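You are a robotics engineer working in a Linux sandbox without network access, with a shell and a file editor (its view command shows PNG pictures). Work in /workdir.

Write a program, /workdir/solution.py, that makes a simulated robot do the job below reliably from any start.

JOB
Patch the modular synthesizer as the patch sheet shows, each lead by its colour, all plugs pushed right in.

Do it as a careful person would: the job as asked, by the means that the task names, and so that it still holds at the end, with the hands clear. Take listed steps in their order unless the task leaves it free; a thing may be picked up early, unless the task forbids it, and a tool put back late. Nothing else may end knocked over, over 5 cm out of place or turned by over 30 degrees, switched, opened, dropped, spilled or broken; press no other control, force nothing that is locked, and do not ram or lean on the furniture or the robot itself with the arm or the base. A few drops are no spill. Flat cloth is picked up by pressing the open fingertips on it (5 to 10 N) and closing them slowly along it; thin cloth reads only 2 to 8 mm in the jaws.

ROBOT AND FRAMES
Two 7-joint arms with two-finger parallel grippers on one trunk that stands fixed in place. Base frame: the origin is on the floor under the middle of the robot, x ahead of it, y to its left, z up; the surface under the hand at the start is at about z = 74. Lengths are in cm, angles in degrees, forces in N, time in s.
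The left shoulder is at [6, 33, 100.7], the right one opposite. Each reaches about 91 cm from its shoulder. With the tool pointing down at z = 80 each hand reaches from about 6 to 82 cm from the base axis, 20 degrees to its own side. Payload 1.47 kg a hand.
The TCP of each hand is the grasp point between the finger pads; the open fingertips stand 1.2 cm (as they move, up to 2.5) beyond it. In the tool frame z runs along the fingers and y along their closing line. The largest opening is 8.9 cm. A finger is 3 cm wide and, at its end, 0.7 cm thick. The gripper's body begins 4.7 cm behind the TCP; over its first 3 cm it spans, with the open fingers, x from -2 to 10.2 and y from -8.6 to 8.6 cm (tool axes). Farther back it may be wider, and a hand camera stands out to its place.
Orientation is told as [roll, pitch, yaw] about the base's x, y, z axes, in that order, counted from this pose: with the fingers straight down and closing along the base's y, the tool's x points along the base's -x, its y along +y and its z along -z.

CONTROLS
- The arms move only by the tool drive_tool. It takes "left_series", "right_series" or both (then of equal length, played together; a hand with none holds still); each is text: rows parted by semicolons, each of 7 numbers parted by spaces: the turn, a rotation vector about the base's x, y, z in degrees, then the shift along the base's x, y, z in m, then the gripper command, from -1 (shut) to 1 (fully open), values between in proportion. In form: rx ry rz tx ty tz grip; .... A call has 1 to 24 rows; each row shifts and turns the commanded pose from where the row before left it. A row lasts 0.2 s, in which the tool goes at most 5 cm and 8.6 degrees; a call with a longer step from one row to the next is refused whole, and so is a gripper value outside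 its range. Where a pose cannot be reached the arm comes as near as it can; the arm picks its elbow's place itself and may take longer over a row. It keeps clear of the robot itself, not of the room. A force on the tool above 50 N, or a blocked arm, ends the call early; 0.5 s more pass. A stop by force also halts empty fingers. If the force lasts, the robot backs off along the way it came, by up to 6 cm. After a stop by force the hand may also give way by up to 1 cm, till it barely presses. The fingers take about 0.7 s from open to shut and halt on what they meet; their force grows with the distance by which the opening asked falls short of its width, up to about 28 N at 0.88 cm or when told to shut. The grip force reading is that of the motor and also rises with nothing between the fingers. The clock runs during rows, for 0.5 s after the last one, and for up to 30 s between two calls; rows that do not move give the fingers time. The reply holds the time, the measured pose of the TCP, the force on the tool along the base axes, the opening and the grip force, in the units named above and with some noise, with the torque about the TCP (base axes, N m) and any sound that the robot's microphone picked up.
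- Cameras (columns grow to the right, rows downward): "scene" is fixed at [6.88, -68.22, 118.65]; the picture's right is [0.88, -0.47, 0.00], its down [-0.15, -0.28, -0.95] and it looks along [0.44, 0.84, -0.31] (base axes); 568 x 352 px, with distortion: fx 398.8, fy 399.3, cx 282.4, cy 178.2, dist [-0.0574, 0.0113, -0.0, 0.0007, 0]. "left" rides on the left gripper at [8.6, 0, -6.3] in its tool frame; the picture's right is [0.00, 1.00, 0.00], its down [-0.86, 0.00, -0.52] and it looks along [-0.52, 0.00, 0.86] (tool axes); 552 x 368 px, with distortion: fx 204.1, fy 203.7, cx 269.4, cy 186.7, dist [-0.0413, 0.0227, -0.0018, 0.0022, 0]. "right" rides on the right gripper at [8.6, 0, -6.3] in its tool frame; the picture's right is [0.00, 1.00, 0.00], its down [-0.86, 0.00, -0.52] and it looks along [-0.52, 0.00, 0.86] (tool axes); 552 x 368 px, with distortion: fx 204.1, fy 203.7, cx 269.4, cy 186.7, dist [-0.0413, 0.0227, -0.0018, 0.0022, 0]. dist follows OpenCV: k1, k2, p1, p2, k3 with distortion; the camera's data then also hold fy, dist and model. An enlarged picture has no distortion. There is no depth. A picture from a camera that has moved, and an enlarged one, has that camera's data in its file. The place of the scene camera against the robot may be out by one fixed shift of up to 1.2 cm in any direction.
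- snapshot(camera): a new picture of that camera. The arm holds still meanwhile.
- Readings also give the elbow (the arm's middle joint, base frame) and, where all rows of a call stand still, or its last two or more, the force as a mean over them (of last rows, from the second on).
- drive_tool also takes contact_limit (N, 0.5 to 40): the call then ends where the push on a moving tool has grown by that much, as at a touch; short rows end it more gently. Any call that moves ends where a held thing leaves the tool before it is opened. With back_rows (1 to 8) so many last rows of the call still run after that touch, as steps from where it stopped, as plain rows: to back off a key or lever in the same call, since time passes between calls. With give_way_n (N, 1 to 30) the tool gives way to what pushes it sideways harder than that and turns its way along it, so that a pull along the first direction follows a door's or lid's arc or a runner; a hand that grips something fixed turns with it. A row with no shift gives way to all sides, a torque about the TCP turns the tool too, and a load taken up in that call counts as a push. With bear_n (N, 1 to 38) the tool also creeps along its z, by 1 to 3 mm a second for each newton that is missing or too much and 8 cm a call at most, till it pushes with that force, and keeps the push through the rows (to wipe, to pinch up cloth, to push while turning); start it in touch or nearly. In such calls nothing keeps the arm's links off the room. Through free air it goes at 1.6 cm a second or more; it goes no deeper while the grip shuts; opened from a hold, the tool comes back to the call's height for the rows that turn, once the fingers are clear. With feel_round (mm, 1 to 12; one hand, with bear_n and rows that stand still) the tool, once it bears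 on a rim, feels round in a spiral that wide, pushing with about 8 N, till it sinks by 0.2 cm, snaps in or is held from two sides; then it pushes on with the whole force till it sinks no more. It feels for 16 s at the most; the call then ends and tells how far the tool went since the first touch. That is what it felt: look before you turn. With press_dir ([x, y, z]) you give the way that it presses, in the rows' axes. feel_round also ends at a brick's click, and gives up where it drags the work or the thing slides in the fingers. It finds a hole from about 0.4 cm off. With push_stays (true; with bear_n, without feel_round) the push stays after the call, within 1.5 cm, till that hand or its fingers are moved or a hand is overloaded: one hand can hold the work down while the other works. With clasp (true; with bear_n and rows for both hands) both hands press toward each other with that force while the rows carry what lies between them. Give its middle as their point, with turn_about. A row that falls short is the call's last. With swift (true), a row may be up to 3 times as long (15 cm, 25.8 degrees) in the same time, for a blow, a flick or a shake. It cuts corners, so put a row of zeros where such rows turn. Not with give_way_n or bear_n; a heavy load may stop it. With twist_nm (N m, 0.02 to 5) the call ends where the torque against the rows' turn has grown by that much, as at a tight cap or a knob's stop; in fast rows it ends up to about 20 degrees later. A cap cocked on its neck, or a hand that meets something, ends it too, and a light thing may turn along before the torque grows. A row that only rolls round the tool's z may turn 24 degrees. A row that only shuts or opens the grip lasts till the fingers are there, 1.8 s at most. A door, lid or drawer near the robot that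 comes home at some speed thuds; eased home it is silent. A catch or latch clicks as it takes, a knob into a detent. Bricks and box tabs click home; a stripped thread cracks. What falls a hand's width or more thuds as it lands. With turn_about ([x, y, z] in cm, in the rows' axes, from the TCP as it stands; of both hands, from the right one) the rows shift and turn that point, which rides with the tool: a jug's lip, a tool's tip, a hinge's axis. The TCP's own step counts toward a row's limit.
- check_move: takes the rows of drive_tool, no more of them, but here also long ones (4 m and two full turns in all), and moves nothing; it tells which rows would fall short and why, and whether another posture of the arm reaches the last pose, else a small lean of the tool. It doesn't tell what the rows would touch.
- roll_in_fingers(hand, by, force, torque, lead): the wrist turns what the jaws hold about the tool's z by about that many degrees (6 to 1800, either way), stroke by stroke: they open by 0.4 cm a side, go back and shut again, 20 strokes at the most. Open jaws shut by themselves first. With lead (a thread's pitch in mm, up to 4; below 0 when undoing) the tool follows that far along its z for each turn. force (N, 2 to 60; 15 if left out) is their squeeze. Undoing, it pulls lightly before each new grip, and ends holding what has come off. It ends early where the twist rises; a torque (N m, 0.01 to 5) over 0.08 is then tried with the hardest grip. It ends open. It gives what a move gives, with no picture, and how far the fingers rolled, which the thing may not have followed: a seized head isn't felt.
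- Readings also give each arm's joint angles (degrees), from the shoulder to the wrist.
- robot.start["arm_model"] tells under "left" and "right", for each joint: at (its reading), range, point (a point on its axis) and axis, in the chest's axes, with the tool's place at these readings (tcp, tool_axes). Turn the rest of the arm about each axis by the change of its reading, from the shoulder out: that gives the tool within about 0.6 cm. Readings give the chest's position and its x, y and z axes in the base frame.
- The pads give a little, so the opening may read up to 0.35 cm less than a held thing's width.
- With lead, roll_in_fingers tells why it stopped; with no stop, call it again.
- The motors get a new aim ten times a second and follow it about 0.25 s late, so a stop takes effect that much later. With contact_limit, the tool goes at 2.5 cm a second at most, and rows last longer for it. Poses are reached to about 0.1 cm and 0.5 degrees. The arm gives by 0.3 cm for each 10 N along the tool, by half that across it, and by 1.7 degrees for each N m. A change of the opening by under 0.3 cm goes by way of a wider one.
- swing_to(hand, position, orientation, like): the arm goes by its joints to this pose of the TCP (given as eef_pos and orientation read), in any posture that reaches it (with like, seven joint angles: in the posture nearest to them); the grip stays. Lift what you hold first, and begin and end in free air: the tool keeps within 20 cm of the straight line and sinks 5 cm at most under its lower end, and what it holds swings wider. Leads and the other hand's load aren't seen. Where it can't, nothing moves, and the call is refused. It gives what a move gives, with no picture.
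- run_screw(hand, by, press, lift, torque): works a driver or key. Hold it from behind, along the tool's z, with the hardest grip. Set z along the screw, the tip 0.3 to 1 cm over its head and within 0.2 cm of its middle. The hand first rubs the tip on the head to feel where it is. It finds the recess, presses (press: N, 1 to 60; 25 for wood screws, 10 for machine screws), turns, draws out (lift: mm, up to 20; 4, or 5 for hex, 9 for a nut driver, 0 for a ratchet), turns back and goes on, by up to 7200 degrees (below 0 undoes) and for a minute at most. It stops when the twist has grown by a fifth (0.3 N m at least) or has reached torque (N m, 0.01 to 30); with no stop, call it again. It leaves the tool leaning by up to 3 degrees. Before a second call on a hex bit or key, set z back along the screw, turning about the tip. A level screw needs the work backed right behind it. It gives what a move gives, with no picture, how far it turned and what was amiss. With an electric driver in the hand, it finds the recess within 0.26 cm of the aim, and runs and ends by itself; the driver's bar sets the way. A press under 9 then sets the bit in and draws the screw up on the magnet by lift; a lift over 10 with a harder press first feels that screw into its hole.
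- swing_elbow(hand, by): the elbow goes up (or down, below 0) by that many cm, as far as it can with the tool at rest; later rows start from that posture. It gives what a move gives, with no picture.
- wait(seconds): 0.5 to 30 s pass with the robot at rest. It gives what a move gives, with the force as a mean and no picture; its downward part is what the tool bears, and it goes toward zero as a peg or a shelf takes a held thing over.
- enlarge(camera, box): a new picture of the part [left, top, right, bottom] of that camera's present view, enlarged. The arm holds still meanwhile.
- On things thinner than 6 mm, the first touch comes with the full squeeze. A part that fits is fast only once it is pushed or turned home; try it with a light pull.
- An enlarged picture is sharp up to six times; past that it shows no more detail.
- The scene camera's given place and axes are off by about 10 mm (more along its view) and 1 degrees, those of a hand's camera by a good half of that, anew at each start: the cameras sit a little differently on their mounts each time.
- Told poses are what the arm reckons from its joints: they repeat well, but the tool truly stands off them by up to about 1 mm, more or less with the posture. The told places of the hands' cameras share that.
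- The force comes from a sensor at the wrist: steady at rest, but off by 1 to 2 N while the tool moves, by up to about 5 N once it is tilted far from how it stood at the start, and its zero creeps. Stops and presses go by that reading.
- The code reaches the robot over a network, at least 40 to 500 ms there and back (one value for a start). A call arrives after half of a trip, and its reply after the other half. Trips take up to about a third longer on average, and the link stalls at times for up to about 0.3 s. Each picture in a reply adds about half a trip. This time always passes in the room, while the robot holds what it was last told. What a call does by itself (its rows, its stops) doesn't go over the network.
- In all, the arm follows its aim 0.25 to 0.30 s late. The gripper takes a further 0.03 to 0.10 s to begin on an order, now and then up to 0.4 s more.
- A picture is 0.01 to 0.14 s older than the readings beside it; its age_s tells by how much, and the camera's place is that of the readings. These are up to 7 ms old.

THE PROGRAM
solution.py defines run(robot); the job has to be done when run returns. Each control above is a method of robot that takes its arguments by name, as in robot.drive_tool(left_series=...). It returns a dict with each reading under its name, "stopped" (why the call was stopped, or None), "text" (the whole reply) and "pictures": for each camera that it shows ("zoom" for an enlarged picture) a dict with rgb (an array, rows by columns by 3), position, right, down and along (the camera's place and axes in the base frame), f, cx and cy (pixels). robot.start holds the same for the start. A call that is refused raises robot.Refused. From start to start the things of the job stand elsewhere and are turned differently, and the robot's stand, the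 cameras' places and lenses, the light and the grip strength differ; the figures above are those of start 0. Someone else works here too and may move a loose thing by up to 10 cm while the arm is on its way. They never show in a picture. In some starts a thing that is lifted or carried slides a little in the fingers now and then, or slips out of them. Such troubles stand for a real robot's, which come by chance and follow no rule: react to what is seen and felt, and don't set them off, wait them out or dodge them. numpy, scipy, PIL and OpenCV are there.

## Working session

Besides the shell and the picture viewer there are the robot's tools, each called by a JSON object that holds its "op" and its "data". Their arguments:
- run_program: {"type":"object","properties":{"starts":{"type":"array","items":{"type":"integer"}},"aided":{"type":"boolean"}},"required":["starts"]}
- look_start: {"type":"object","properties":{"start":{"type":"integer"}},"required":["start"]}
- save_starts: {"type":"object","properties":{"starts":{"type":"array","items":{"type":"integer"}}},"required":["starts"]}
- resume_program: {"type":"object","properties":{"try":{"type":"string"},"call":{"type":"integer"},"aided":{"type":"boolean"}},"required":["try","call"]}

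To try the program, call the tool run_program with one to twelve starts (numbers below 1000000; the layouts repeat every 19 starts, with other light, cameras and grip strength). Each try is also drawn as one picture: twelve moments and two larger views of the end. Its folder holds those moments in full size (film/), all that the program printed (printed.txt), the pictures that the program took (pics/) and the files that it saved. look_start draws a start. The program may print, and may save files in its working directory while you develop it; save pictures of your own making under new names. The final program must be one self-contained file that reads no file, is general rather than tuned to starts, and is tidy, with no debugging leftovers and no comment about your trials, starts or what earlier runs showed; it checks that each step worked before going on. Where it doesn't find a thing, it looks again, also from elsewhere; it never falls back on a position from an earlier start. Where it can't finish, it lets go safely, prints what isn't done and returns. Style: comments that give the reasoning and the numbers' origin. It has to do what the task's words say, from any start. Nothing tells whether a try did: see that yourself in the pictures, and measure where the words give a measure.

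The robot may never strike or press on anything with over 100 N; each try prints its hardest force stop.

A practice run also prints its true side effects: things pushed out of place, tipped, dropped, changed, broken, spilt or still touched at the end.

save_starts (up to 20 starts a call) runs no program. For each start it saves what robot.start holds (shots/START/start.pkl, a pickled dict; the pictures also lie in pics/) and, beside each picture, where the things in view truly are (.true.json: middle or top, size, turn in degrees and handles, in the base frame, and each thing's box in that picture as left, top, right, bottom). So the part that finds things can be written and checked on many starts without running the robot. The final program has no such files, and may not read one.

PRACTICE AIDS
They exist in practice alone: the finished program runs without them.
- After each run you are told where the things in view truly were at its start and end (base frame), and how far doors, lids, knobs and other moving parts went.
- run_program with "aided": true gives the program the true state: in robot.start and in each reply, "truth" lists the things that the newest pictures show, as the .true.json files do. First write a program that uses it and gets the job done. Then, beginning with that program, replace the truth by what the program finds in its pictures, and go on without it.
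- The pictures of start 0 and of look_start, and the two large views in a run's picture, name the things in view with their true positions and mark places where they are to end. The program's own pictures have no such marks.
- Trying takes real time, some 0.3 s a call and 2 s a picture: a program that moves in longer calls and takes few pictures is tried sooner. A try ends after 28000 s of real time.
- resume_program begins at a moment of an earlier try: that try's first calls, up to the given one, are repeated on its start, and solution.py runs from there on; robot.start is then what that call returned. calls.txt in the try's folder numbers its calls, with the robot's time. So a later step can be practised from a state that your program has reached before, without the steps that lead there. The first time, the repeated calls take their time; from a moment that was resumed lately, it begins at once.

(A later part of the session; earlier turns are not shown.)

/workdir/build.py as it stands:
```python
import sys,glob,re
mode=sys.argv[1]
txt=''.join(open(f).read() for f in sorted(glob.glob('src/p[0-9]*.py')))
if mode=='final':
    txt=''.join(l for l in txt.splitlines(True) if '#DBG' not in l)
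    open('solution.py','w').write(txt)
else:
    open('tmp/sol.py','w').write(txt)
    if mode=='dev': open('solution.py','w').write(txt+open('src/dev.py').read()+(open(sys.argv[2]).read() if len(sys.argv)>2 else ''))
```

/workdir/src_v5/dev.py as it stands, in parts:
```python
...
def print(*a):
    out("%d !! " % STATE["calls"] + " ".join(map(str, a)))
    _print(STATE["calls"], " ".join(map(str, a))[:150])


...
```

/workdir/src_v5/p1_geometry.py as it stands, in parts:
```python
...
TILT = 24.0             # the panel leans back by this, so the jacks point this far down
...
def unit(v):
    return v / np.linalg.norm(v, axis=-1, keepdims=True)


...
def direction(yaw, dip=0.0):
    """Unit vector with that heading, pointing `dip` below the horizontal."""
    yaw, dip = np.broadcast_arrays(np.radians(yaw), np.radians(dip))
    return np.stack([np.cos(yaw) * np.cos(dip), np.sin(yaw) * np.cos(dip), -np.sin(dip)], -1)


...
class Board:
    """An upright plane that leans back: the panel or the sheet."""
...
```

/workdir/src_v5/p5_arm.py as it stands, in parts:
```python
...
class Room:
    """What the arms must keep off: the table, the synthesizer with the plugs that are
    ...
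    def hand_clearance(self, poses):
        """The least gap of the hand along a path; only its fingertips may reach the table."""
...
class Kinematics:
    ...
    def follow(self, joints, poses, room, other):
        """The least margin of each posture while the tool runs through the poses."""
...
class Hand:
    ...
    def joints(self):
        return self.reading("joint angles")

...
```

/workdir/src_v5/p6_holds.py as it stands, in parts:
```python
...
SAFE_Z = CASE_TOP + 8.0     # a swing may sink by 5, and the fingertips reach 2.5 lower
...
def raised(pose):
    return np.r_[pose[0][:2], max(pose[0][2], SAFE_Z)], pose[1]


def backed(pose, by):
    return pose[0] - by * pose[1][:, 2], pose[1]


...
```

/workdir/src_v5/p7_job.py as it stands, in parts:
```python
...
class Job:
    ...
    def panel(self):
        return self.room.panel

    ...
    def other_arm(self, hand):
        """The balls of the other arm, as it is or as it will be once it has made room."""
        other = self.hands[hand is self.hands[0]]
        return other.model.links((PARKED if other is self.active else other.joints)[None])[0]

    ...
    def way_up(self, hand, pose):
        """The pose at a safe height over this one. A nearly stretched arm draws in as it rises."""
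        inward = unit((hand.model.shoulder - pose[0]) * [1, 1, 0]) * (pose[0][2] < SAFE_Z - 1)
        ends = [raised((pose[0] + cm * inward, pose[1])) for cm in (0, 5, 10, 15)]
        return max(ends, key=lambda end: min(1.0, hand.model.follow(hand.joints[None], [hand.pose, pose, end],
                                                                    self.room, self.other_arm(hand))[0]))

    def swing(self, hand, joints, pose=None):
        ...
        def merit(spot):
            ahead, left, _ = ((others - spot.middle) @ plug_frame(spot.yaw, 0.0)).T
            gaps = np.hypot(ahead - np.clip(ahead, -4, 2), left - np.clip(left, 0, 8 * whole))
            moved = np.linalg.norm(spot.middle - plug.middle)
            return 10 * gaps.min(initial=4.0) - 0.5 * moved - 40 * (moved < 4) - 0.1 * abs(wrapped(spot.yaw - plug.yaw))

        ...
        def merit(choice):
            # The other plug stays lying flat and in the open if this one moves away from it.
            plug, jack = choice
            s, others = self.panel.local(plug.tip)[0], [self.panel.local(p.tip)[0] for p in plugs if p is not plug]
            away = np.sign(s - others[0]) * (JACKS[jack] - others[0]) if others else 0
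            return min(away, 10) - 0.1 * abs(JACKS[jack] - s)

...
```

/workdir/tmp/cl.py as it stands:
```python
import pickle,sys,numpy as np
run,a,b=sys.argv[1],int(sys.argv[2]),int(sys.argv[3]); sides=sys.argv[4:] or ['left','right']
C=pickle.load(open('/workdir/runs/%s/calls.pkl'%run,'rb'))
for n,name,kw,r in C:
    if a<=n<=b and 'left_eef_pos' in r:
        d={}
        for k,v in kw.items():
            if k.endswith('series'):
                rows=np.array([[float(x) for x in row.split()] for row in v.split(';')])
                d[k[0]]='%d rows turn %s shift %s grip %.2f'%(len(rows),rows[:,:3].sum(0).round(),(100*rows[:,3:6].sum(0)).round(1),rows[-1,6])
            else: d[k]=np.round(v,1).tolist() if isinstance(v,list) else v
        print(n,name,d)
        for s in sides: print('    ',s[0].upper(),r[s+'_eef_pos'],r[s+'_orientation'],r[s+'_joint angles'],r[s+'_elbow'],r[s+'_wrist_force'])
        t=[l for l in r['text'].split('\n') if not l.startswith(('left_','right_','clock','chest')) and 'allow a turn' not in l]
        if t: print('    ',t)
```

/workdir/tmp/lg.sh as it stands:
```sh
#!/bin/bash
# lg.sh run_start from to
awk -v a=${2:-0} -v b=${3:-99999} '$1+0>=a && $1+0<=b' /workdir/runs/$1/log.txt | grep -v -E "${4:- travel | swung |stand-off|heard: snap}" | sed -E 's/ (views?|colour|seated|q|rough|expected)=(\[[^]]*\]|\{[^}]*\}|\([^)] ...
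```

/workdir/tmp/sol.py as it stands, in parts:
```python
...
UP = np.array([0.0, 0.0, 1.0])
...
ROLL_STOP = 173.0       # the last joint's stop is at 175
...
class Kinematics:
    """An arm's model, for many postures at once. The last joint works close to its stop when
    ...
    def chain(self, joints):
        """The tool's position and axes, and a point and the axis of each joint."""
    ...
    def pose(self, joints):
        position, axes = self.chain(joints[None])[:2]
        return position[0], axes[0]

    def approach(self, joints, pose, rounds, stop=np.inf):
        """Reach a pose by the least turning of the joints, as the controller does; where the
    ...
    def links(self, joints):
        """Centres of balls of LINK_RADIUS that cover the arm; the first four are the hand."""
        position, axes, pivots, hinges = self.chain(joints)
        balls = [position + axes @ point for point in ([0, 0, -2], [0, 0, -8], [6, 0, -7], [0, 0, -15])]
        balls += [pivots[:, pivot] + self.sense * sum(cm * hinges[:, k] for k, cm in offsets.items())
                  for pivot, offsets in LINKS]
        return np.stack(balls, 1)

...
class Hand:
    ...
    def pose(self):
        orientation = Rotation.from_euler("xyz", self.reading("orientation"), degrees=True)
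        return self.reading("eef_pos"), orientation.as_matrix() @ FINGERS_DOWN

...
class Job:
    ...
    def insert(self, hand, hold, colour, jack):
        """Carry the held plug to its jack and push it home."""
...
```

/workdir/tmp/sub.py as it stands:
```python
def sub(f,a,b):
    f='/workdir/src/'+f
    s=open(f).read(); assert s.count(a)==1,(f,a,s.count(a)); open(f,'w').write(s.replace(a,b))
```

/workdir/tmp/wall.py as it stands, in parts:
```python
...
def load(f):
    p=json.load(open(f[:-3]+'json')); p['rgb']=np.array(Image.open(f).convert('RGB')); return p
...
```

View /workdir/tmp/m.png

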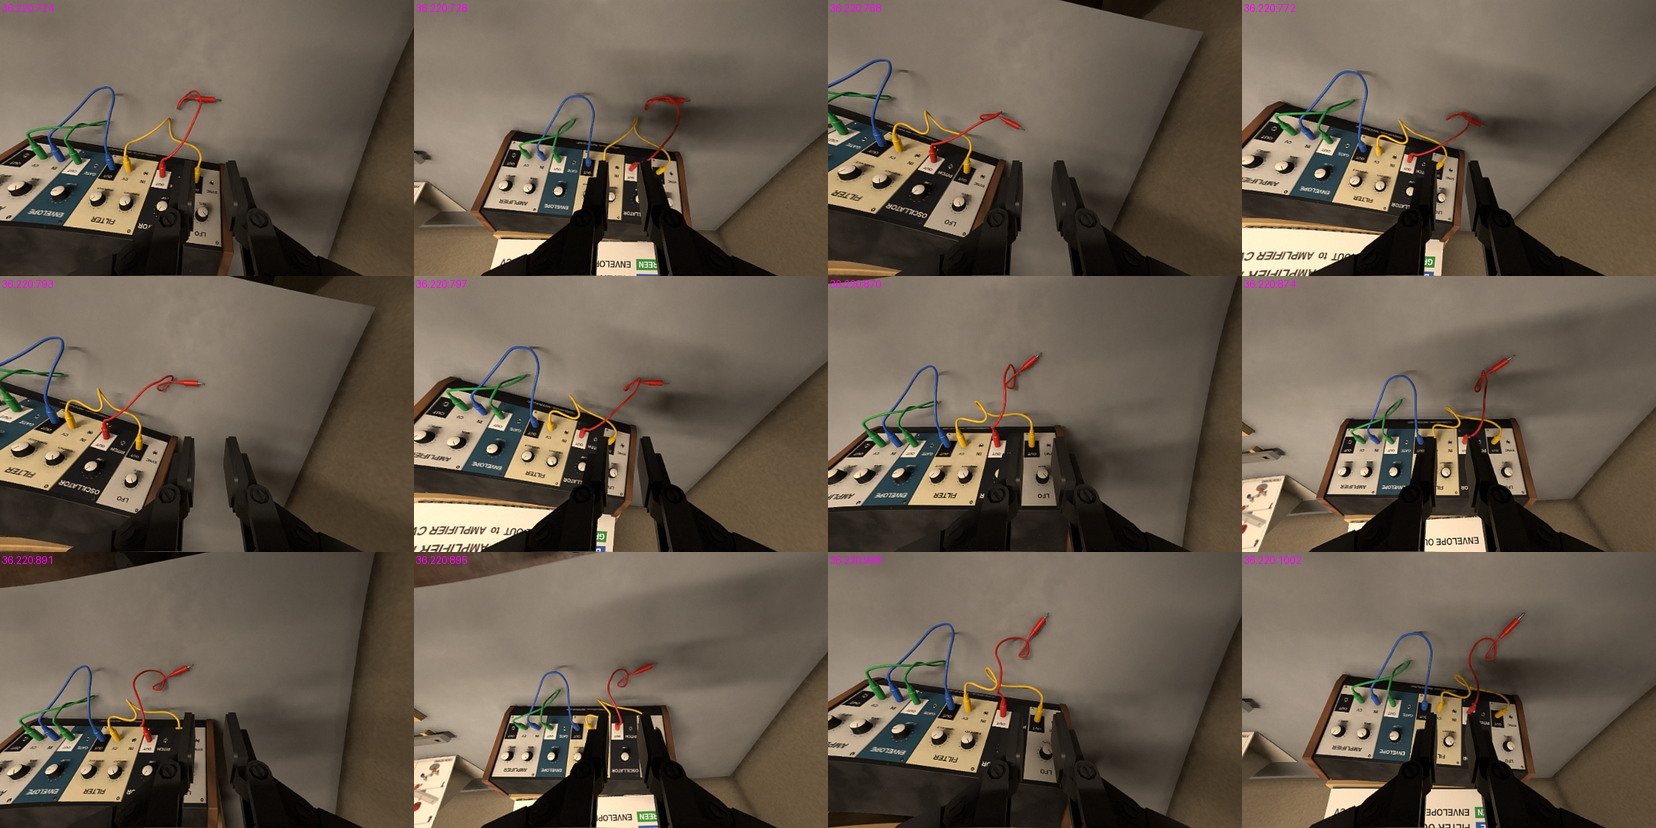

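```bash
cd /workdir && python3 tmp/cl.py 036_start220 1030 1048 left | cut -c1-250; echo; W=200 bash tmp/lg.sh 036_start218 285 330 zzz;  python3 tmp/cl.py 036_start218 302 312 | cut -c1-330
```

```text
1030 drive_tool {'l': '3 rows turn [-0. -0.  0.] shift [-0.  -0.  -5.4] grip -0.48'}
     L [48.07, 16.66, 80.04] [-0.1, 0.1, -61.8] [85.0, 29.0, -64.5, 129.9, 39.1, 44.0, 111.5] [12.12, 17.31, 125.2] [1.7, 1.6, -0.2]
1031 drive_tool {'l': '6 rows turn [-0. -0. -0.] shift [-0. -0. -3.] grip -0.48', 'contact_limit': 4.0}
     L [48.08, 16.66, 77.14] [-0.1, 0.1, -62.2] [80.3, 32.1, -58.5, 129.8, 43.8, 41.0, 108.0] [13.41, 16.11, 124.11] [1.6, 1.6, 0.0]
1032 drive_tool {'l': '8 rows turn [-0. -0.  0.] shift [-0. -0. -1.] grip -0.48', 'contact_limit': 2.0}
     L [48.08, 16.66, 76.52] [0.2, -0.3, -62.2] [79.3, 32.6, -57.2, 130.1, 45.1, 39.7, 107.0] [13.7, 16.0, 123.89] [1.8, 1.8, -0.3]
     ["stopped in row 7 (left hand): the force on the tool changed by as much as was asked; the commanded pose now lies on the row's line, as far along as the tool got"]
1033 drive_tool {'l': '1 rows turn [0. 0. 0.] shift [0. 0. 0.] grip -1.00'}
     L [48.07, 16.65, 76.51] [0.2, -0.4, -62.3] [79.3, 32.5, -57.1, 130.1, 45.2, 39.7, 107.0] [13.7, 16.0, 123.89] [1.9, 1.6, -0.2]
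1034 drive_tool {'l': '1 rows turn [0. 0. 0.] shift [-0.  -0.   0.6] grip -1.00', 'contact_limit': 5.0}
     L [48.07, 16.64, 77.09] [-0.1, 0.0, -62.3] [80.1, 32.1, -58.3, 129.8, 43.7, 40.9, 108.0] [13.5, 16.11, 124.1] [1.8, 1.9, -0.1]
1035 drive_tool {'l': '4 rows turn [ 0. -0.  0.] shift [ 1.4 -2.7  5.9] grip -1.00', 'contact_limit': 5.0}
     L [49.44, 13.99, 82.97] [-0.1, 0.0, -61.8] [86.3, 28.5, -65.7, 124.4, 35.4, 48.9, 116.6] [11.78, 17.52, 125.4] [2.1, 1.5, -0.3]
1036 drive_tool {'l': '2 rows turn [ 0. -0. -0.] shift [ 0.  -0.   2.5] grip -1.00', 'contact_limit': 5.0}
     L [49.45, 14.03, 85.45] [0.0, 0.0, -62.4] [89.6, 25.8, -69.9, 123.6, 31.5, 51.5, 118.5] [11.01, 18.7, 126.29] [1.9, 1.4, -0.3]
1037 drive_tool {'l': '7 rows turn [  0.   0. -36.] shift [3.8 7.3 0. ] grip -1.00', 'contact_limit': 5.0}
     L [53.38, 21.27, 85.48] [0.1, 0.0, -98.5] [71.0, 22.9, -60.5, 121.1, 26.2, 50.2, 76.6] [14.79, 21.5, 126.7] [1.7, 1.3, 0.0]
1038 drive_tool {'l': '7 rows turn [ 0.  0. -0.] shift [-6.   0.9 -8.4] grip -1.00', 'contact_limit': 5.0}
     L [47.36, 22.22, 77.05] [0.0, 0.0, -98.9] [70.8, 23.6, -54.0, 136.1, 34.9, 34.6, 70.4] [14.8, 20.62, 126.31] [1.8, 1.6, 0.0]
1039 drive_tool {'l': '7 rows turn [0. 0. 0.] shift [ 0.   0.  -0.9] grip -1.00', 'contact_limit': 2.0}
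     L [47.35, 22.27, 76.49] [0.0, 0.0, -98.9] [69.7, 24.4, -52.7, 136.0, 36.1, 34.0, 69.5] [15.1, 20.39, 126.11] [1.9, 1.4, -0.3]
     ["stopped in row 6 (left hand): the force on the tool changed by as much as was asked; the commanded pose now lies on the row's line, as far along as the tool got"]
1040 drive_tool {'l': '1 rows turn [0. 0. 0.] shift [0. 0. 0.] grip -0.57'}
     L [47.35, 22.26, 76.51] [0.0, 0.0, -98.9] [69.7, 24.4, -52.7, 136.0, 36.1, 34.0, 69.6] [15.1, 20.39, 126.11] [1.7, 1.6, 0.4]
1041 drive_tool {'l': '1 rows turn [0. 0. 0.] shift [0.  0.  1.2] grip -0.57', 'contact_limit': 5.0}
     L [47.29, 22.21, 77.73] [0.0, -0.1, -98.9] [72.1, 22.3, -55.6, 136.4, 33.1, 35.2, 71.7] [14.39, 21.1, 126.7] [2.0, 1.1, -0.1]
1042 drive_tool {'l': '1 rows turn [0. 0. 0.] shift [0. 0. 0.] grip 0.35'}
     L [47.31, 22.23, 77.73] [0.0, -0.1, -98.9] [72.0, 22.4, -55.5, 136.3, 33.1, 35.2, 71.6] [14.39, 21.1, 126.7] [1.8, 1.2, -0.1]
1043 drive_tool {'l': '11 rows turn [0. 0. 0.] shift [ 0.   0.  20.5] grip 0.35', 'contact_limit': 5.0}
     L [47.25, 22.05, 91.25] [-0.1, 1.1, -99.7] [82.0, -9.9, -64.9, 130.7, -12.3, 54.4, 105.0] [10.3, 36.51, 129.92] [2.0, 1.3, -0.4]
     ['the left forearm leant on something, up to 63 N', 'hardest press of base, trunk or arm so far: 61 N', 'stops so far: 1', 'stopped in row 8 (left hand): the arm was blocked (forearm on something outside); the commanded pose is now the measured 
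1044 drive_tool {'l': '4 rows turn [0. 0. 0.] shift [-0.  -0.1  7. ] grip 0.35', 'contact_limit': 5.0}
     L [47.2, 21.63, 95.34] [-0.3, 2.3, -100.3] [74.7, -11.9, -55.2, 126.2, -13.6, 62.1, 106.4] [9.29, 37.19, 129.99] [1.8, 1.1, -0.1]
     ['the left forearm leant on something, up to 77 N', 'hardest press of base, trunk or arm so far: 74 N', 'stops so far: 2', 'stopped in row 3 (left hand): the arm was blocked (forearm on something outside); the commanded pose is now the measured 
1045 drive_tool {'l': '1 rows turn [0. 0. 0.] shift [0.  0.  2.9] grip 0.35'}
     L [47.17, 21.43, 98.15] [-0.3, 2.6, -100.5] [73.6, -13.8, -52.7, 122.9, -14.6, 67.0, 107.2] [8.91, 37.91, 129.91] [1.6, 1.4, -0.2]
     ['the left forearm leant on something, up to 28 N', 'hardest press of base, trunk or arm so far: 74 N', 'stops so far: 2']
1046 swing_to {'hand': 'left', 'position': [38.7, 22.2, 99.6], 'orientation': [-11.7, -9.5, -156.4], 'like': [42.6, -13.7, -20.8, 123.7, -6.1, 84.2, 47.0]}
     L [38.6, 22.21, 99.51] [-11.6, -9.4, -156.5] [40.3, -13.8, -18.6, 124.1, -5.8, 83.9, 46.7] [5.39, 35.71, 130.3] [1.6, 1.2, -0.4]
     ['the left forearm leant on something, up to 33 N', 'hardest press of base, trunk or arm so far: 74 N', 'stops so far: 2']
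1047 swing_to {'hand': 'left', 'position': [29.8, 22.1, 100.3], 'orientation': [7.9, -31.7, 143.2], 'like': [11.6, -13.6, 11.0, 124.6, 2.4, 101.4, -13.1]}
     L [29.78, 22.08, 100.29] [7.8, -31.5, 143.3] [11.8, -13.8, 10.9, 124.8, 2.4, 101.2, -13.1] [3.79, 32.39, 130.43] [2.1, 1.3, -0.6]
     ['hardest press of base, trunk or arm so far: 74 N', 'stops so far: 2']
1048 swing_to {'hand': 'left', 'position': [29.1, 28.2, 115.1], 'orientation': [-0.4, 0.2, 61.5], 'like': [-12.0, -45.0, 12.0, 122.0, 9.0, 102.0, -120.0]}
     L [29.07, 28.19, 115.12] [-0.5, 0.3, 61.4] [-8.5, -44.7, 10.1, 122.3, 7.8, 101.5, -118.2] [-10.61, 29.61, 125.21] [2.1, 1.2, -0.2]
     ['hardest press of base, trunk or arm so far: 74 N', 'stops so far: 2']

285 t441 stand-off seen=B jack=9 d=[-0.03 -0.03 0.02]
 295 ['heard: snap']
298 t453 press trace=..1.00:0,1,7 1.14:-1,0,9 1.45:0,1,7 1.53:-1,0,12 1.55:-2,0,17 snapped=True rest=[0.01 0.58 5.08]
305 t460 press trace=1.07:0,0,0 1.08:-0,0,5 1.09:-1,0,10 1.11:-1,0,16 snapped=True rest=[ 0.7 -0.84 4.59]
307 !! Setback: the arm fell short.
308 !! Setback in getting clear: the arm fell short.
309 !! Setback in getting clear: the arm fell short.
314 t477 swung n=1 aim=[ -12. -45. 12. 122. 9. 102. -120.] off=[ 3.4 0.4 -1.7 0.1 -1.3 -0.3 2. ]
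314 t477 travel side=right margin=3.00 direct=3.00 joints=[ -7.7 -44.4 9.9 122.1 7.5 101.6 -117.6]
316 t481 travel side=right margin=3.00 direct=3.00 joints=[ 17.2 32.7 35.2 74.2 -22.3 75.4 -130.2]
318 t483 travel side=right margin=3.00 direct=3.00 joints=[ 36.1 34.2 23.7 70.3 -33. 82.6 -75.4]
320 t487 travel side=right margin=3.00 direct=3.00 joints=[ 5.3 10.1 38.3 110.4 -14.4 42.4 -161.4]
322 t490 calibrated side=right n=4 mount=[ 0.29 0. -0.08 -0.22 0.07 -0.18] origin=[52.91 10.56 80.11] yaw=2.40 wall=63.75
322 t490 travel side=right margin=3.00 direct=3.00 joints=[ 22.7 37.4 27.4 63.7 -16.4 82.5 -110.2]
328 t497 survey point=[ 37.92 -17.05 75.56] plugs=[(37.97 -17.11 74.56 y-11.8 d0.3 s0.98) (40.04 -13.06 74.56 y-11.6 d-0.2 s0.98)] TRUE [ 40. -12.96 74.5 ] y-12 d0 [ 38. -16.96 74.5 ] y-12 d0
328 t497 choice side=right jack=10 plug=(40.04 -13.06 74.56 y-11.6 d-0.2 s0.98) crowd=0.00 merit=8.98
328 t497 travel side=right margin=3.00 direct=-99.00 joints=[ 15.2 -44. -2.4 154.2 -3.4 61.9 -168.2]
330 t502 swung n=1 aim=[ 31.38 -21.39 18.23 139.95 -18.96 49.84 -108.35] off=[ 0.42 0.19 -0.33 -0.05 -0.34 -0.04 0.45]
302 drive_tool {'l': '1 rows turn [0. 0. 0.] shift [ 0.2  0.  -0.1] grip -1.00'}
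     L [51.6, 0.18, 83.23] [0.2, 0.2, 2.7] [46.2, 67.7, -38.0, 40.5, -144.7, -79.6, 24.9] [28.19, 14.49, 108.02] [-4.4, -0.8, 2.7]
     R [29.09, -28.14, 115.13] [0.4, 0.2, -61.5] [-7.8, -44.4, 9.9, 122.1, 7.5, 101.5, -117.6] [-10.5, -29.82, 125.2] [0.0, 0.2, 0.3]
303 drive_tool {'l': '1 rows turn [0. 0. 0.] shift [ 0.2  0.  -0.1] grip -1.00'}
     L [51.63, 0.12, 83.22] [0.3, 0.5, 2.6] [45.5, 68.9, -38.1, 38.0, -144.3, -80.8, 25.4] [28.51, 14.68, 107.39] [-9.5, -0.1, 5.1]
     R [29.07, -28.14, 115.14] [0.5, 0.2, -61.5] [-7.8, -44.4, 9.9, 122.1, 7.5, 101.5, -117.6] [-10.5, -29.82, 125.2] [0.3, 0.0, 0.1]
304 drive_tool {'l': '1 rows turn [0. 0. 0.] shift [ 0.2  0.  -0.1] grip -1.00'}
     L [51.66, 0.11, 83.22] [0.2, 0.8, 2.6] [44.6, 70.1, -38.0, 35.5, -143.9, -82.1, 25.9] [28.9, 15.02, 106.78] [-14.6, 0.0, 7.6]
     R [29.05, -28.14, 115.14] [0.5, 0.2, -61.5] [-7.8, -44.4, 9.9, 122.1, 7.5, 101.5, -117.6] [-10.6, -29.79, 125.22] [0.3, 0.0, 0.3]
305 drive_tool {'l': '1 rows turn [0. 0. 0.] shift [-0.5 -0.   0.2] grip -1.00'}
     L [51.63, 0.12, 83.2] [0.1, 0.3, 2.6] [46.0, 68.1, -38.0, 39.8, -144.5, -79.9, 24.9] [28.29, 14.6, 107.8] [-4.7, -1.7, 1.9]
     R [29.08, -28.15, 115.13] [0.4, 0.2, -61.5] [-7.8, -44.4, 9.9, 122.1, 7.5, 101.6, -117.6] [-10.5, -29.8, 125.19] [0.0, -0.2, 0.3]
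306 drive_tool {'l': '1 rows turn [0. 0. 0.] shift [0. 0. 0.] grip -0.57'}
     L [51.63, 0.13, 83.21] [0.1, 0.3, 2.6] [46.0, 68.0, -38.0, 39.9, -144.4, -79.9, 24.8] [28.29, 14.6, 107.8] [0.0, 0.2, 0.7]
     R [29.1, -28.14, 115.13] [0.4, 0.2, -61.5] [-7.8, -44.4, 9.9, 122.1, 7.5, 101.6, -117.6] [-10.5, -29.8, 125.19] [0.3, -0.1, 0.4]
307 drive_tool {'l': '9 rows turn [0. 0. 0.] shift [ 0. -0. 15.] grip -0.57', 'contact_limit': 5.0}
     L [51.79, 0.34, 89.0] [0.1, -0.6, 2.8] [44.3, 70.7, -53.2, 27.0, -131.2, -91.7, 25.8] [29.5, 16.01, 107.39] [0.3, -0.2, 0.7]
     R [29.1, -28.14, 115.13] [0.4, 0.2, -61.5] [-7.8, -44.4, 9.9, 122.1, 7.5, 101.5, -117.6] [-10.5, -29.8, 125.19] [0.4, -0.1, 0.2]
     ['left hand out of reach, approached as far as the arm can: row 5 (row 5: joint 6 at its end (1 is at the shoulder); short by 1.8 cm and 0.0 degrees)']
308 drive_tool {'l': '5 rows turn [0. 0. 0.] shift [-0.  -0.   9.2] grip -0.57', 'contact_limit': 5.0}
     L [51.75, 0.37, 90.18] [0.0, -1.1, 2.7] [46.5, 69.9, -60.6, 30.2, -125.3, -92.7, 23.2] [28.89, 15.49, 108.31] [0.3, 0.1, 0.7]
     R [29.1, -28.14, 115.13] [0.4, 0.2, -61.5] [-7.8, -44.4, 9.9, 122.1, 7.5, 101.6, -117.6] [-10.5, -29.8, 125.19] [0.4, -0.3, 0.1]
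     ['left hand out of reach, approached as far as the arm can: row 1 (row 1: joint 6 at its end (1 is at the shoulder); short by 0.8 cm and 0.0 degrees)']
309 drive_tool {'l': '6 rows turn [0. 0. 0.] shift [-0.1 -0.   8. ] grip -0.57', 'contact_limit': 5.0}
     L [51.59, 0.47, 91.76] [-0.6, -1.2, 3.0] [45.9, 69.0, -61.2, 28.7, -124.6, -94.3, 23.8] [29.01, 15.89, 108.81] [0.2, -0.2, 0.8]
     R [29.1, -28.15, 115.13] [0.4, 0.2, -61.5] [-7.8, -44.4, 9.9, 122.1, 7.5, 101.6, -117.6] [-10.5, -29.8, 125.19] [0.1, -0.2, 0.3]
     ['left hand out of reach, approached as far as the arm can: row 2 (row 2: joint 6 at its end (1 is at the shoulder); short by 1.1 cm and 0.0 degrees)']
310 drive_tool {'l': '2 rows turn [0. 0. 0.] shift [0.  0.  6.4] grip -0.57'}
     L [51.59, 0.62, 92.81] [-0.7, -1.7, 3.1] [43.9, 69.1, -60.5, 24.3, -125.0, -95.9, 25.7] [29.6, 16.7, 108.69] [0.3, 0.1, 0.5]
     R [29.1, -28.14, 115.13] [0.4, 0.2, -61.5] [-7.8, -44.4, 9.9, 122.1, 7.5, 101.5, -117.6] [-10.5, -29.8, 125.19] [0.1, 0.0, 0.1]
     ['left hand out of reach, approached as far as the arm can: row 1 (row 1: joint 6 at its end (1 is at the shoulder); short by 2.2 cm and 0.0 degrees)']
311 swing_to {'hand': 'left', 'position': [73.0, 1.9, 123.1], 'orientation': [-73.1, -35.1, 39.6], 'like': [29.9, 40.6, -42.4, 48.7, -91.5, -46.4, -10.7]}
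     L [72.96, 1.9, 122.96] [-72.5, -34.9, 39.1] [29.4, 41.2, -42.5, 47.0, -92.4, -47.2, -9.0] [27.1, 25.19, 120.19] [0.5, -0.1, 0.8]
     R [29.11, -28.12, 115.13] [0.4, 0.2, -61.5] [-7.8, -44.4, 9.9, 122.1, 7.5, 101.5, -117.6] [-10.5, -29.8, 125.19] [0.5, -0.1, 0.1]
312 swing_to {'hand': 'left', 'position': [75.2, 33.3, 144.9], 'orientation': [-94.7, -19.8, 101.6], 'like': [16.0, 12.0, -24.2, 73.2, -58.0, 3.0, -47.1]}
     L [75.22, 33.33, 144.84] [-94.8, -20.0, 101.5] [14.5, 12.0, -22.7, 73.1, -58.7, 2.8, -46.9] [16.99, 32.3, 128.32] [0.3, 0.5, 0.7]
     R [29.11, -28.11, 115.13] [0.4, 0.2, -61.5] [-7.7, -44.4, 9.9, 122.1, 7.5, 101.6, -117.6] [-10.5, -29.8, 125.19] [0.2, 0.0, 0.2]
```

```bash
cd /workdir && cat tmp/de2.py | head -70; cat tmp/dev_elbow.py | head -60; cat tmp/cl.py
```

```text
import pickle,numpy as np,sys
np.set_printoptions(precision=0,suppress=True,linewidth=200)
R=[r for r in pickle.load(open('tmp/elbow.pkl','rb')) if not (r[0]=='031_start95' and r[1]>215)]
dev=np.array([np.linalg.norm(r[7][-1]-r[8]) for r in R])
print(len(R),[(t,int((dev>t).sum())) for t in (1,2,4,8)])
f=lambda a:' '.join('%d'%round(x) for x in a)
for k in np.argsort(-dev)[:24]:
    d,n,s,nr,j0,path,j1,e,e1,cl=R[k]
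    print('%s %d %s r%d%s dev %.1f'%(d.replace('_start','.'),n,s[0],nr,'c'*cl,dev[k]),f(j0),'->',f(path[-1]),'| real',f(j1),'| elb',f(e[-1]),',',f(e1),'| maxJ7 %d'%np.abs(path[:,6]).max())
import sys,glob,pickle,numpy as np
sys.path.insert(0,'/workdir/tmp')
from sol import *
from multiprocessing import Pool
np.set_printoptions(precision=0,suppress=True,linewidth=200)
def one(d):
    C=pickle.load(open(d+'/calls.pkl','rb')); st=pickle.load(open(d+'/start.pkl','rb'))
    K={s:Kinematics(st,s) for s in ('left','right')}; prev=st; out=[]
    for n,name,kw,r in C:
        if name=='drive_tool':
            s='left' if 'left_series' in kw else 'right'
            rows=np.array([[float(x) for x in row.split()] for row in kw[s+'_series'].split(';')])
            j0=np.array(prev[s+'_joint angles']); j1=np.array(r[s+'_joint angles'])
            if not r.get('stopped') and np.abs(rows[:,3:6]).sum()>0.01:
                p,a=K[s].pose(j0); j=j0[None]; path=[j0]
                for row in rows:
                    p=p+100*row[3:6]; a=turn(row[:3])@a
                    j,miss=K[s].approach(j,(p,a),3,ROLL_STOP); path.append(j[0])
                path=np.array(path)
                e=K[s].chain(path)[2][:,3]; e1=K[s].chain(j1[None])[2][0,3]
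                out.append((d[5:],n,s,len(rows),j0,path,j1,e,e1,'contact_limit' in kw))
        if 'left_eef_pos' in r: prev=r
    return out
if __name__=='__main__':
    ds=[d for d in sorted(glob.glob('runs/02[67]_*')+glob.glob('runs/031_*')+glob.glob('runs/03[3-9]_*')) if glob.glob(d+'/calls.pkl')]
    R=sum(Pool(4).map(one,ds),[])
    pickle.dump(R,open('tmp/elbow.pkl','wb'))
    dev=np.array([np.linalg.norm(r[7][-1]-r[8]) for r in R])
    print(len(R),np.round(10*np.percentile(dev,[50,90,99,99.7,100])))
    for k in np.argsort(-dev)[:22]:
        d,n,s,nr,j0,path,j1,e,e1,cl=R[k]
        print('%s %d %s r%d dev %.1f'%(d,n,s[0],nr,dev[k]),j0,'->',path[-1],'real',j1,'elb',e[-1],e1)
import pickle,sys,numpy as np
run,a,b=sys.argv[1],int(sys.argv[2]),int(sys.argv[3]); sides=sys.argv[4:] or ['left','right']
C=pickle.load(open('/workdir/runs/%s/calls.pkl'%run,'rb'))
for n,name,kw,r in C:
    if a<=n<=b and 'left_eef_pos' in r:
        d={}
        for k,v in kw.items():
            if k.endswith('series'):
                rows=np.array([[float(x) for x in row.split()] for row in v.split(';')])
                d[k[0]]='%d rows turn %s shift %s grip %.2f'%(len(rows),rows[:,:3].sum(0).round(),(100*rows[:,3:6].sum(0)).round(1),rows[-1,6])
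            else: d[k]=np.round(v,1).tolist() if isinstance(v,list) else v
        print(n,name,d)
        for s in sides: print('    ',s[0].upper(),r[s+'_eef_pos'],r[s+'_orientation'],r[s+'_joint angles'],r[s+'_elbow'],r[s+'_wrist_force'])
        t=[l for l in r['text'].split('\n') if not l.startswith(('left_','right_','clock','chest')) and 'allow a turn' not in l]
        if t: print('    ',t)
```

```bash
cd /workdir && python3 build.py lib && python3 tmp/dev_elbow.py > /dev/null && python3 tmp/de2.py && python3 - <<'E'
import sys,pickle; sys.path.insert(0,'tmp')
from sol import *
np.set_printoptions(precision=1,suppress=True,linewidth=200)
st=pickle.load(open('runs/036_start220/start.pkl','rb'))
K=Kinematics(st,'left'); print(K.low,K.high)
j=np.array([[72.0, 22.4, -55.5, 136.3, 33.1, 35.2, 71.6]]); p,a=K.pose(j[0])
for dz in np.arange(2,22,2):
    j,m=K.approach(j,(p+dz*UP,a),3,ROLL_STOP); print(dz,j[0],K.chain(j)[2][0,3],K.links(j)[0][:,1].max()+5.5)
print(K.links(np.array([[82.0, -9.9, -64.9, 130.7, -12.3, 54.4, 105.0]]))[0])
E
```

```text
6414 [(1, 399), (2, 193), (4, 50), (8, 9)]
027.15 311 r r4 dev 22.0 -47 18 64 105 -11 81 -159 -> -98 24 133 135 -26 58 -131 | real -30 -30 55 136 25 57 -172 | elb 9 -42 129 , -2 -23 128 | maxJ7 163
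027.3 242 r r2 dev 11.8 -26 -63 71 160 70 48 165 -> -31 -57 72 166 78 41 150 | real -17 -37 58 169 59 21 160 | elb -12 -17 118 , -8 -24 126 | maxJ7 164
031.98 250 r r2 dev 10.5 -26 -61 71 160 68 46 165 -> -30 -55 72 166 77 39 150 | real -18 -37 59 168 60 21 159 | elb -11 -17 119 , -7 -24 126 | maxJ7 165
031.98 244 r r2 dev 10.0 -25 -60 71 160 68 45 165 -> -30 -54 71 166 77 38 149 | real -18 -37 59 168 60 21 159 | elb -11 -17 119 , -7 -24 126 | maxJ7 165
027.3 265 r r2 dev 10.0 -25 -61 71 160 68 46 166 -> -29 -54 71 166 76 38 150 | real -18 -37 59 168 59 21 160 | elb -11 -18 119 , -7 -24 126 | maxJ7 166
036.220 369 r r5 dev 9.3 -49 16 71 112 -23 58 -140 -> 35 -3 -40 123 -4 52 -173 | real -101 21 100 122 -26 56 -159 | elb 10 -34 130 , 9 -43 128 | maxJ7 172
035.128 185 r r5 dev 8.9 -34 58 108 124 -58 79 -154 -> -25 93 120 101 -88 112 -173 | real -33 74 106 102 -71 94 -175 | elb 35 -41 102 , 32 -44 110 | maxJ7 172
027.3 236 r r2 dev 8.4 -26 -60 70 159 67 46 165 -> -30 -54 70 166 75 39 151 | real -20 -40 60 168 61 24 159 | elb -11 -17 120 , -8 -23 125 | maxJ7 165
031.95 215 l r5 dev 8.3 -42 -51 63 135 49 71 156 -> -49 -76 69 113 70 95 173 | real -42 -60 75 118 57 80 175 | elb -9 9 109 , -9 13 117 | maxJ7 172
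027.3 259 r r2 dev 7.0 -25 -58 69 159 66 45 165 -> -29 -51 69 166 73 37 151 | real -21 -40 61 167 61 25 159 | elb -11 -18 120 , -8 -23 125 | maxJ7 165
027.17 231 r r4 dev 6.7 -71 -42 75 119 39 92 172 -> -56 -96 55 133 71 112 172 | real -49 -84 60 133 64 100 176 | elb -7 -6 100 , -9 -8 106 | maxJ7 172
036.215 126 l r4 dev 6.6 -40 -24 61 125 22 69 167 -> -62 -13 89 137 18 45 172 | real -63 -26 89 135 35 51 159 | elb 8 25 129 , 5 19 127 | maxJ7 171
036.226 50 l r7c dev 6.5 -13 -27 28 161 28 34 144 -> -53 -53 78 137 56 70 168 | real -49 -40 78 139 46 61 175 | elb -3 12 119 , -2 16 124 | maxJ7 168
031.107 277 l r12c dev 6.5 53 7 -20 117 9 51 136 -> 101 72 -101 100 70 98 170 | real 103 58 -91 101 58 85 176 | elb 6 5 111 , 6 8 116 | maxJ7 170
031.109 254 r r6c dev 6.3 -38 -32 62 153 47 40 144 -> -67 -73 79 128 69 88 171 | real -64 -60 82 129 62 77 175 | elb 0 -6 111 , 0 -8 116 | maxJ7 171
036.211 241 l r15c dev 6.2 -74 -45 90 114 60 72 92 -> -85 -74 77 101 72 99 169 | real -82 -60 86 103 61 87 173 | elb 8 5 110 , 8 7 115 | maxJ7 168
036.219 219 l r4 dev 6.2 55 45 -62 72 38 98 175 -> 117 23 -112 127 26 57 168 | real 107 35 -108 126 39 63 158 | elb 6 22 128 , 6 17 126 | maxJ7 174
027.15 27 l r5 dev 6.1 -74 -56 53 144 46 73 154 -> -81 -80 65 124 68 97 171 | real -75 -68 68 124 60 86 176 | elb 6 4 108 , 4 6 114 | maxJ7 170
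031.100 78 l r5 dev 5.8 -68 -54 62 136 50 73 155 -> -75 -80 67 115 72 98 171 | real -70 -68 73 116 63 87 175 | elb 3 4 108 , 2 6 113 | maxJ7 171
031.109 180 r r6 dev 5.7 -34 58 108 124 -58 79 -154 -> -28 87 115 101 -82 106 -173 | real -32 75 106 102 -72 94 -176 | elb 34 -42 105 , 32 -44 110 | maxJ7 172
036.220 871 l r4 dev 5.7 65 38 -64 85 32 92 170 -> 128 25 -123 132 26 56 161 | real 116 35 -115 132 38 62 152 | elb 4 23 128 , 4 17 126 | maxJ7 170
036.211 58 l r4 dev 5.7 52 41 -60 77 33 95 172 -> 118 20 -118 129 22 55 165 | real 106 31 -111 128 35 60 155 | elb 7 24 129 , 7 19 127 | maxJ7 172
027.17 75 l r5 dev 5.6 -59 -69 45 153 46 82 148 -> -58 -83 59 135 64 98 170 | real -53 -73 61 135 58 89 175 | elb -5 6 107 , -7 8 112 | maxJ7 170
036.226 30 l r4 dev 5.3 65 33 -66 92 29 90 171 -> 126 30 -128 136 29 58 158 | real 115 38 -121 135 39 64 150 | elb 2 21 128 , 3 17 125 | maxJ7 172
[-175. -116. -175.   -3. -175.  -95. -175.] [175. 118. 175. 181. 175. 178. 175.]
2 [ 76.1  19.2 -60.4 136.4  28.2  37.3  75. ] [ 13.3  22.4 127.5] 36.46139194415417
4 [ 80.6  15.7 -65.6 136.3  22.8  39.4  78.8] [ 12.4  23.9 128.3] 37.11941400590612
6 [ 85.9  11.7 -71.5 135.8  16.8  41.7  83.1] [ 11.5  25.8 129. ] 38.4422668297243
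8 [ 93.    6.3 -78.8 135.1   8.9  44.   88.9] [ 10.9  28.5 129.7] 41.25115890183691
10 [ 99.2  -9.6 -83.6 133.7 -12.9  48.  105.4] [ 11.8  36.4 129.7] 49.06087582680038
12 [ 92.1 -12.3 -75.7 132.1 -15.1  52.  107.3] [ 11.3  37.8 129.6] 50.307483362446625
14 [ 88.8 -15.2 -71.2 130.3 -17.4  56.  109.2] [ 10.8  39.2 129.4] 51.58288584818398
16 [ 86.7 -17.5 -67.9 128.3 -18.8  59.9 110.5] [ 10.5  40.2 129.2] 52.49402641240511
18 [ 85.4 -19.3 -65.3 126.1 -19.5  63.6 111.3] [ 10.1  41.  129.1] 53.13781854548955
20 [ 84.5 -20.6 -63.2 123.7 -19.9  67.2 111.8] [  9.9  41.5 129. ] 53.57296158564198
[[ 47.3  22.   93.3]
 [ 47.3  21.9  99.3]
 [ 48.3  27.8  98.4]
 [ 47.3  21.7 106.3]
 [ -2.4  31.8 100.7]
 [ -2.2  34.1 113.5]
 [  5.5  36.4 120.4]
 [ 10.3  36.5 129.9]
 [ 12.5  43.6 128.8]
 [ 25.4  38.9 128.4]
 [ 24.1  32.  128.9]
 [ 33.   30.2 122.5]
 [ 42.   28.4 116.1]
 [ 40.3  24.8 116. ]
 [ 47.2  21.6 117.2]]
```

```bash
cd /workdir && cat tmp/sub.py && python3 - <<'E'
import sys; sys.path.insert(0,'tmp')
from sub import sub
sub('p7_job.py','''        """The pose at a safe height over this one. A nearly stretched arm draws in as it rises."""
        inward = unit((hand.model.shoulder - pose[0]) * [1, 1, 0]) * (pose[0][2] < SAFE_Z - 1)
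        ends = [raised((pose[0] + cm * inward, pose[1])) for cm in (0, 5, 10, 15)]
        return max(ends, key=lambda end: min(1.0, hand.model.follow(hand.joints[None], [hand.pose, pose, end],
                                                                    self.room, self.other_arm(hand))[0]))
''','''        """The pose at a safe height over this one. To keep off its stops and the wall, the arm
        may have to draw in or aside as it rises, or to stop lower."""
        rise, inward = raised(pose)[0] - pose[0], unit((hand.model.shoulder - pose[0]) * [1, 1, 0])
        ways = [UP + back * inward + aside * direction(self.panel.yaw + 90)
                for aside in (0, -0.5, 0.5) for back in (0, 0.3, 0.6, 0.9)]
        merits = []
        for share, way in product((1.0, 0.7, 0.4, 0.1), ways):
            end = pose[0] + share * rise[2] * way, pose[1]
            margin = hand.model.follow(hand.joints[None], [hand.pose, pose, end], self.room, self.other_arm(hand))[0]
            if way is ways[0] or self.room.hand_clearance([pose, end]) > self.room.hand_clearance([pose]) - 0.1:
                merits.append((min(margin, 1.0) + 2 * share, end))
            if merits[-1][0] > 1 + 2 * share - 0.01:
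                break
        return max(merits, key=lambda merit: merit[0])[1]
''')
E
grep -n "^from\|^import" src/p1_geometry.py
```

```text
def sub(f,a,b):
    f='/workdir/src/'+f
    s=open(f).read(); assert s.count(a)==1,(f,a,s.count(a)); open(f,'w').write(s.replace(a,b))
5:from collections import Counter
6:from functools import partial
7:from itertools import islice
9:import cv2
10:import numpy as np
11:from scipy.ndimage import gaussian_filter1d, map_coordinates
12:from scipy.optimize import least_squares
13:from scipy.spatial import ConvexHull
14:from scipy.spatial.distance import cdist
15:from scipy.spatial.transform import Rotation
```

```bash
cd /workdir && cp src_v5/p7_job.py src/p7_job.py && python3 - <<'E'
import sys; sys.path.insert(0,'tmp')
from sub import sub
sub('p7_job.py','''        """The pose at a safe height over this one. A nearly stretched arm draws in as it rises."""
        inward = unit((hand.model.shoulder - pose[0]) * [1, 1, 0]) * (pose[0][2] < SAFE_Z - 1)
        ends = [raised((pose[0] + cm * inward, pose[1])) for cm in (0, 5, 10, 15)]
        return max(ends, key=lambda end: min(1.0, hand.model.follow(hand.joints[None], [hand.pose, pose, end],
                                                                    self.room, self.other_arm(hand))[0]))
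''','''        """The pose at a safe height over this one. To keep off its stops and the wall, the arm
        may have to draw in or aside as it rises, or to stop lower."""
        def gaps(end):
            arm = hand.model.follow(hand.joints[None], [hand.pose, pose, end], self.room, self.other_arm(hand))
            return np.r_[arm, self.room.hand_clearance([pose, end])]

        rise, enough = max(SAFE_Z - pose[0][2], 0), np.minimum(gaps(pose) - 0.5, 0.2)
        inward, along = unit((hand.model.shoulder - pose[0]) * [1, 1, 0]), direction(self.panel.yaw + 90)
        ends = ((pose[0] + share * rise * (UP + back * inward + aside * along), pose[1])
                for share in (1.0, 0.7, 0.4) for aside in (0, -0.5, 0.5) for back in (0, 0.3, 0.6, 0.9))
        return next((end for end in ends if (gaps(end) > enough).all()), pose)
''')
E
python3 build.py lib; cat > tmp/wu.py <<'E'
import sys,glob,pickle,time; sys.path.insert(0,'/workdir/tmp')
from L import *
from multiprocessing import Pool
class R:
    def __init__(s,st): s.start=st
def one(d):
    C=pickle.load(open(d+'/calls.pkl','rb')); st=pickle.load(open(d+'/start.pkl','rb'))
    Lg=pickle.load(open(d+'/log.pkl','rb'))
    cal=[kw for t,c,kw in Lg if t=='calibrated']
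    if not cal: return []
    st.setdefault('pictures',{'left':None,'right':None})
    job=Job(R(st)); job.room=Room(Board(cal[0]['origin'],cal[0]['yaw'],TILT),min(k['wall'] for k in cal))
    out=[]
    for n,name,kw,r in C:
        if name=='drive_tool' and kw.get('contact_limit')==5.0:
            s='left' if 'left_series' in kw else 'right'
            rows=np.array([[float(x) for x in row.split()] for row in kw[s+'_series'].split(';')])
            if rows[0,6]>-0.9 and rows[:,5].sum()>0.08:
                h=job.hands[s=='right']; job.active=h; t=time.time()
                clear=backed(h.pose,4.0); e=job.way_up(h,clear)
                out.append((d[5:],n,s,e[0]-raised(clear)[0],time.time()-t,np.array(r[s+'_eef_pos'])-raised(clear)[0]))
        if 'left_eef_pos' in r: job.readings.update(r)
    return out
if __name__=='__main__':
    ds=[d for d in sorted(glob.glob('runs/02[7]_*')+glob.glob('runs/031_*')+glob.glob('runs/03[3-9]_*')) if glob.glob(d+'/calls.pkl')]
    Rr=sum(Pool(4).map(one,ds),[])
    print(len(Rr),max(r[4] for r in Rr))
    for r in Rr:
        if np.abs(r[3]).max()>0.1 or np.abs(r[5]).max()>1: print(r[0],r[1],r[2],r[3].round(),'was',r[5].round())
E
python3 tmp/wu.py
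```

```text
392 0.15260076522827148
027_start13 331 right [-3. -2.  0.] was [-4. -3. -0.]
027_start15 161 left [-3.  1.  0.] was [-4.  2. -0.]
027_start16 348 right [-3. -2.  0.] was [-4. -3. -0.]
027_start17 167 left [-5.  4.  0.] was [-8.  6.  0.]
027_start2 202 right [-3. -2.  0.] was [-4. -3. -0.]
027_start3 69 left [0. 0. 0.] was [-4.  2.  0.]
027_start3 396 left [-8. 12.  0.] was [-8. 13. -0.]
027_start9 313 left [-3.  2.  0.] was [-4.  3. -0.]
031_start100 648 left [0. 0. 0.] was [ 0.  0. -5.]
031_start101 422 left [0. 8. 0.] was [-8. 13. -0.]
031_start102 360 right [-3. -2.  0.] was [-4. -3.  0.]
031_start103 74 left [-3.  1.  0.] was [-5.  1.  0.]
031_start103 209 left [-3.  1.  0.] was [-5.  2.  0.]
031_start107 70 left [-6.  1.  0.] was [-10.   2.  -0.]
031_start96 484 right [-3. -2.  0.] was [-4. -3.  0.]
031_start98 74 left [-3.  2.  0.] was [-4.  2.  0.]
031_start98 404 left [0. 0. 0.] was [  0.   0. -10.]
035_start117 70 left [-3.  2.  0.] was [-4.  2.  0.]
035_start98 74 left [-3.  2.  0.] was [-4.  2. -0.]
035_start99 79 right [-3. -2.  0.] was [-4. -3. -0.]
036_start215 192 left [-3.  2.  0.] was [-4.  3. -0.]
036_start215 399 left [-3.  2.  0.] was [-4.  3. -0.]
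036_start215 611 left [0. 8. 0.] was [-8. 13.  0.]
036_start218 307 left [0. 0. 0.] was [ 0.  0. -9.]
036_start218 308 left [0. 0. 0.] was [ 0.  0. -8.]
036_start218 309 left [0. 0. 0.] was [-0.  0. -6.]
036_start219 90 left [-6.  2.  0.] was [-5.  1.  0.]
036_start220 1043 left [  0.   0. -16.] was [-0. -0. -7.]
036_start222 338 right [-3. -2.  0.] was [-4. -3. -0.]
036_start224 200 left [-3.  1.  0.] was [-4.  2. -0.]
036_start224 332 left [-3.  1.  0.] was [-4.  2. -0.]
036_start225 93 left [-3.  1.  0.] was [-4.  2.  0.]
036_start225 350 right [-3. -2.  0.] was [-4. -3.  0.]
036_start226 176 left [-3.  2.  0.] was [-4.  3. -0.]
036_start227 71 left [-3.  1.  0.] was [-5.  1. -0.]
```

```bash
cd /workdir && cat > tmp/wu2.py <<'E'
import sys,glob,pickle,time; sys.path.insert(0,'/workdir/tmp')
from wu import *
def at(d,N,s):
    d='runs/'+d
    C=pickle.load(open(d+'/calls.pkl','rb')); st=pickle.load(open(d+'/start.pkl','rb'))
    Lg=pickle.load(open(d+'/log.pkl','rb'))
    cal=[kw for t,c,kw in Lg if t=='calibrated']
    st.setdefault('pictures',{'left':None,'right':None})
    job=Job(R(st)); job.room=Room(Board(cal[0]['origin'],cal[0]['yaw'],TILT),min(k['wall'] for k in cal))
    for n,name,kw,r in C:
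        if n>=N: break
        if 'left_eef_pos' in r: job.readings.update(r)
    h=job.hands[s=='right']; job.active=h
    return job,h
if __name__=='__main__':
  for a in (('036_start220',1043,'left'),('036_start218',307,'left')):
    job,h=at(*a); pose=backed(h.pose,4.)
    f=lambda e: (h.model.follow(h.joints[None],[h.pose,pose,e],job.room,job.other_arm(h))[0], job.room.hand_clearance([pose,e]))
    print(a,h.joints,f(h.pose),f(pose))
    rise=SAFE_Z-pose[0][2]; inward, along = unit((h.model.shoulder - pose[0]) * [1, 1, 0]), direction(job.panel.yaw + 90)
    for share in (1,.7,.4):
        for aside in (0,-.5,.5,-1):
            print(share,aside,[np.round(f((pose[0]+share*rise*(UP+b*inward+aside*along),pose[1])),1) for b in (0,.3,.6,.9)])
E
python3 tmp/wu2.py
```

```text
('036_start220', 1043, 'left') [ 72.   22.4 -55.5 136.3  33.1  35.2  71.6] (np.float64(3.0), np.float64(2.0273858151679347)) (np.float64(3.0), np.float64(6.027379722821084))
1 0 [array([-3.5,  6. ]), array([-99.,   6.]), array([-99.,   6.]), array([-99.,   6.])]
1 -0.5 [array([-99.,   6.]), array([-99.,   6.]), array([-99.,   6.]), array([-99.,   6.])]
1 0.5 [array([-4.5,  6. ]), array([-99.,   6.]), array([-99. ,   5.2]), array([-99. ,   3.9])]
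1 -1 [array([1.6, 6. ]), array([-3.7,  6. ]), array([-99.,   6.]), array([-99.,   6.])]
0.7 0 [array([-3.9,  6. ]), array([-99.,   6.]), array([-99.,   6.]), array([-99.,   6.])]
0.7 -0.5 [array([-99.,   6.]), array([-99.,   6.]), array([-99.,   6.]), array([-99.,   6.])]
0.7 0.5 [array([-99.,   6.]), array([-99.,   6.]), array([-99.,   6.]), array([-99.,   6.])]
0.7 -1 [array([1.6, 6. ]), array([-2.3,  6. ]), array([-99.,   6.]), array([-99.,   6.])]
0.4 0 [array([-0.7,  6. ]), array([-99.,   6.]), array([-99.,   6.]), array([-99.,   6.])]
0.4 -0.5 [array([-0.9,  6. ]), array([-99.,   6.]), array([-99.,   6.]), array([-99.,   6.])]
0.4 0.5 [array([-99.,   6.]), array([-99.,   6.]), array([-99.,   6.]), array([-99.,   6.])]
0.4 -1 [array([3., 6.]), array([-99.,   6.]), array([-2.8,  6. ]), array([-99.,   6.])]
('036_start218', 307, 'left') [  46.    68.   -38.    39.9 -144.4  -79.9   24.8] (np.float64(-3.6324816209417374), np.float64(0.16554585479210193)) (np.float64(-3.6324816209417374), np.float64(0.8989957219922529))
1 0 [array([-3.6,  0.9]), array([-3.6,  0.9]), array([-3.6,  0.9]), array([-3.6,  0.9])]
1 -0.5 [array([-3.6,  0.9]), array([-3.6,  0.9]), array([-3.6,  0.9]), array([-3.6,  0.9])]
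1 0.5 [array([-3.6,  0.9]), array([-3.6,  0.9]), array([-3.6,  0.9]), array([-3.6,  0.9])]
1 -1 [array([-3.6,  0.9]), array([-3.6,  0.9]), array([-3.6,  0.9]), array([-3.6,  0.9])]
0.7 0 [array([-3.6,  0.9]), array([-3.6,  0.9]), array([-3.6,  0.9]), array([-3.6,  0.9])]
0.7 -0.5 [array([-3.6,  0.9]), array([-3.6,  0.9]), array([-3.6,  0.9]), array([-3.6,  0.9])]
0.7 0.5 [array([-3.6,  0.9]), array([-3.6,  0.9]), array([-3.6,  0.9]), array([-3.6,  0.9])]
0.7 -1 [array([-3.6,  0.9]), array([-3.6,  0.9]), array([-3.6,  0.9]), array([-3.6,  0.9])]
0.4 0 [array([-3.6,  0.9]), array([-3.6,  0.9]), array([-3.6,  0.9]), array([-3.6,  0.9])]
0.4 -0.5 [array([-3.6,  0.9]), array([-3.6,  0.9]), array([-3.6,  0.9]), array([-3.6,  0.9])]
0.4 0.5 [array([-3.6,  0.9]), array([-3.6,  0.9]), array([-3.6,  0.9]), array([-3.6,  0.9])]
0.4 -1 [array([-3.6,  0.9]), array([-3.6,  0.9]), array([-3.6,  0.9]), array([-3.6,  0.9])]
```

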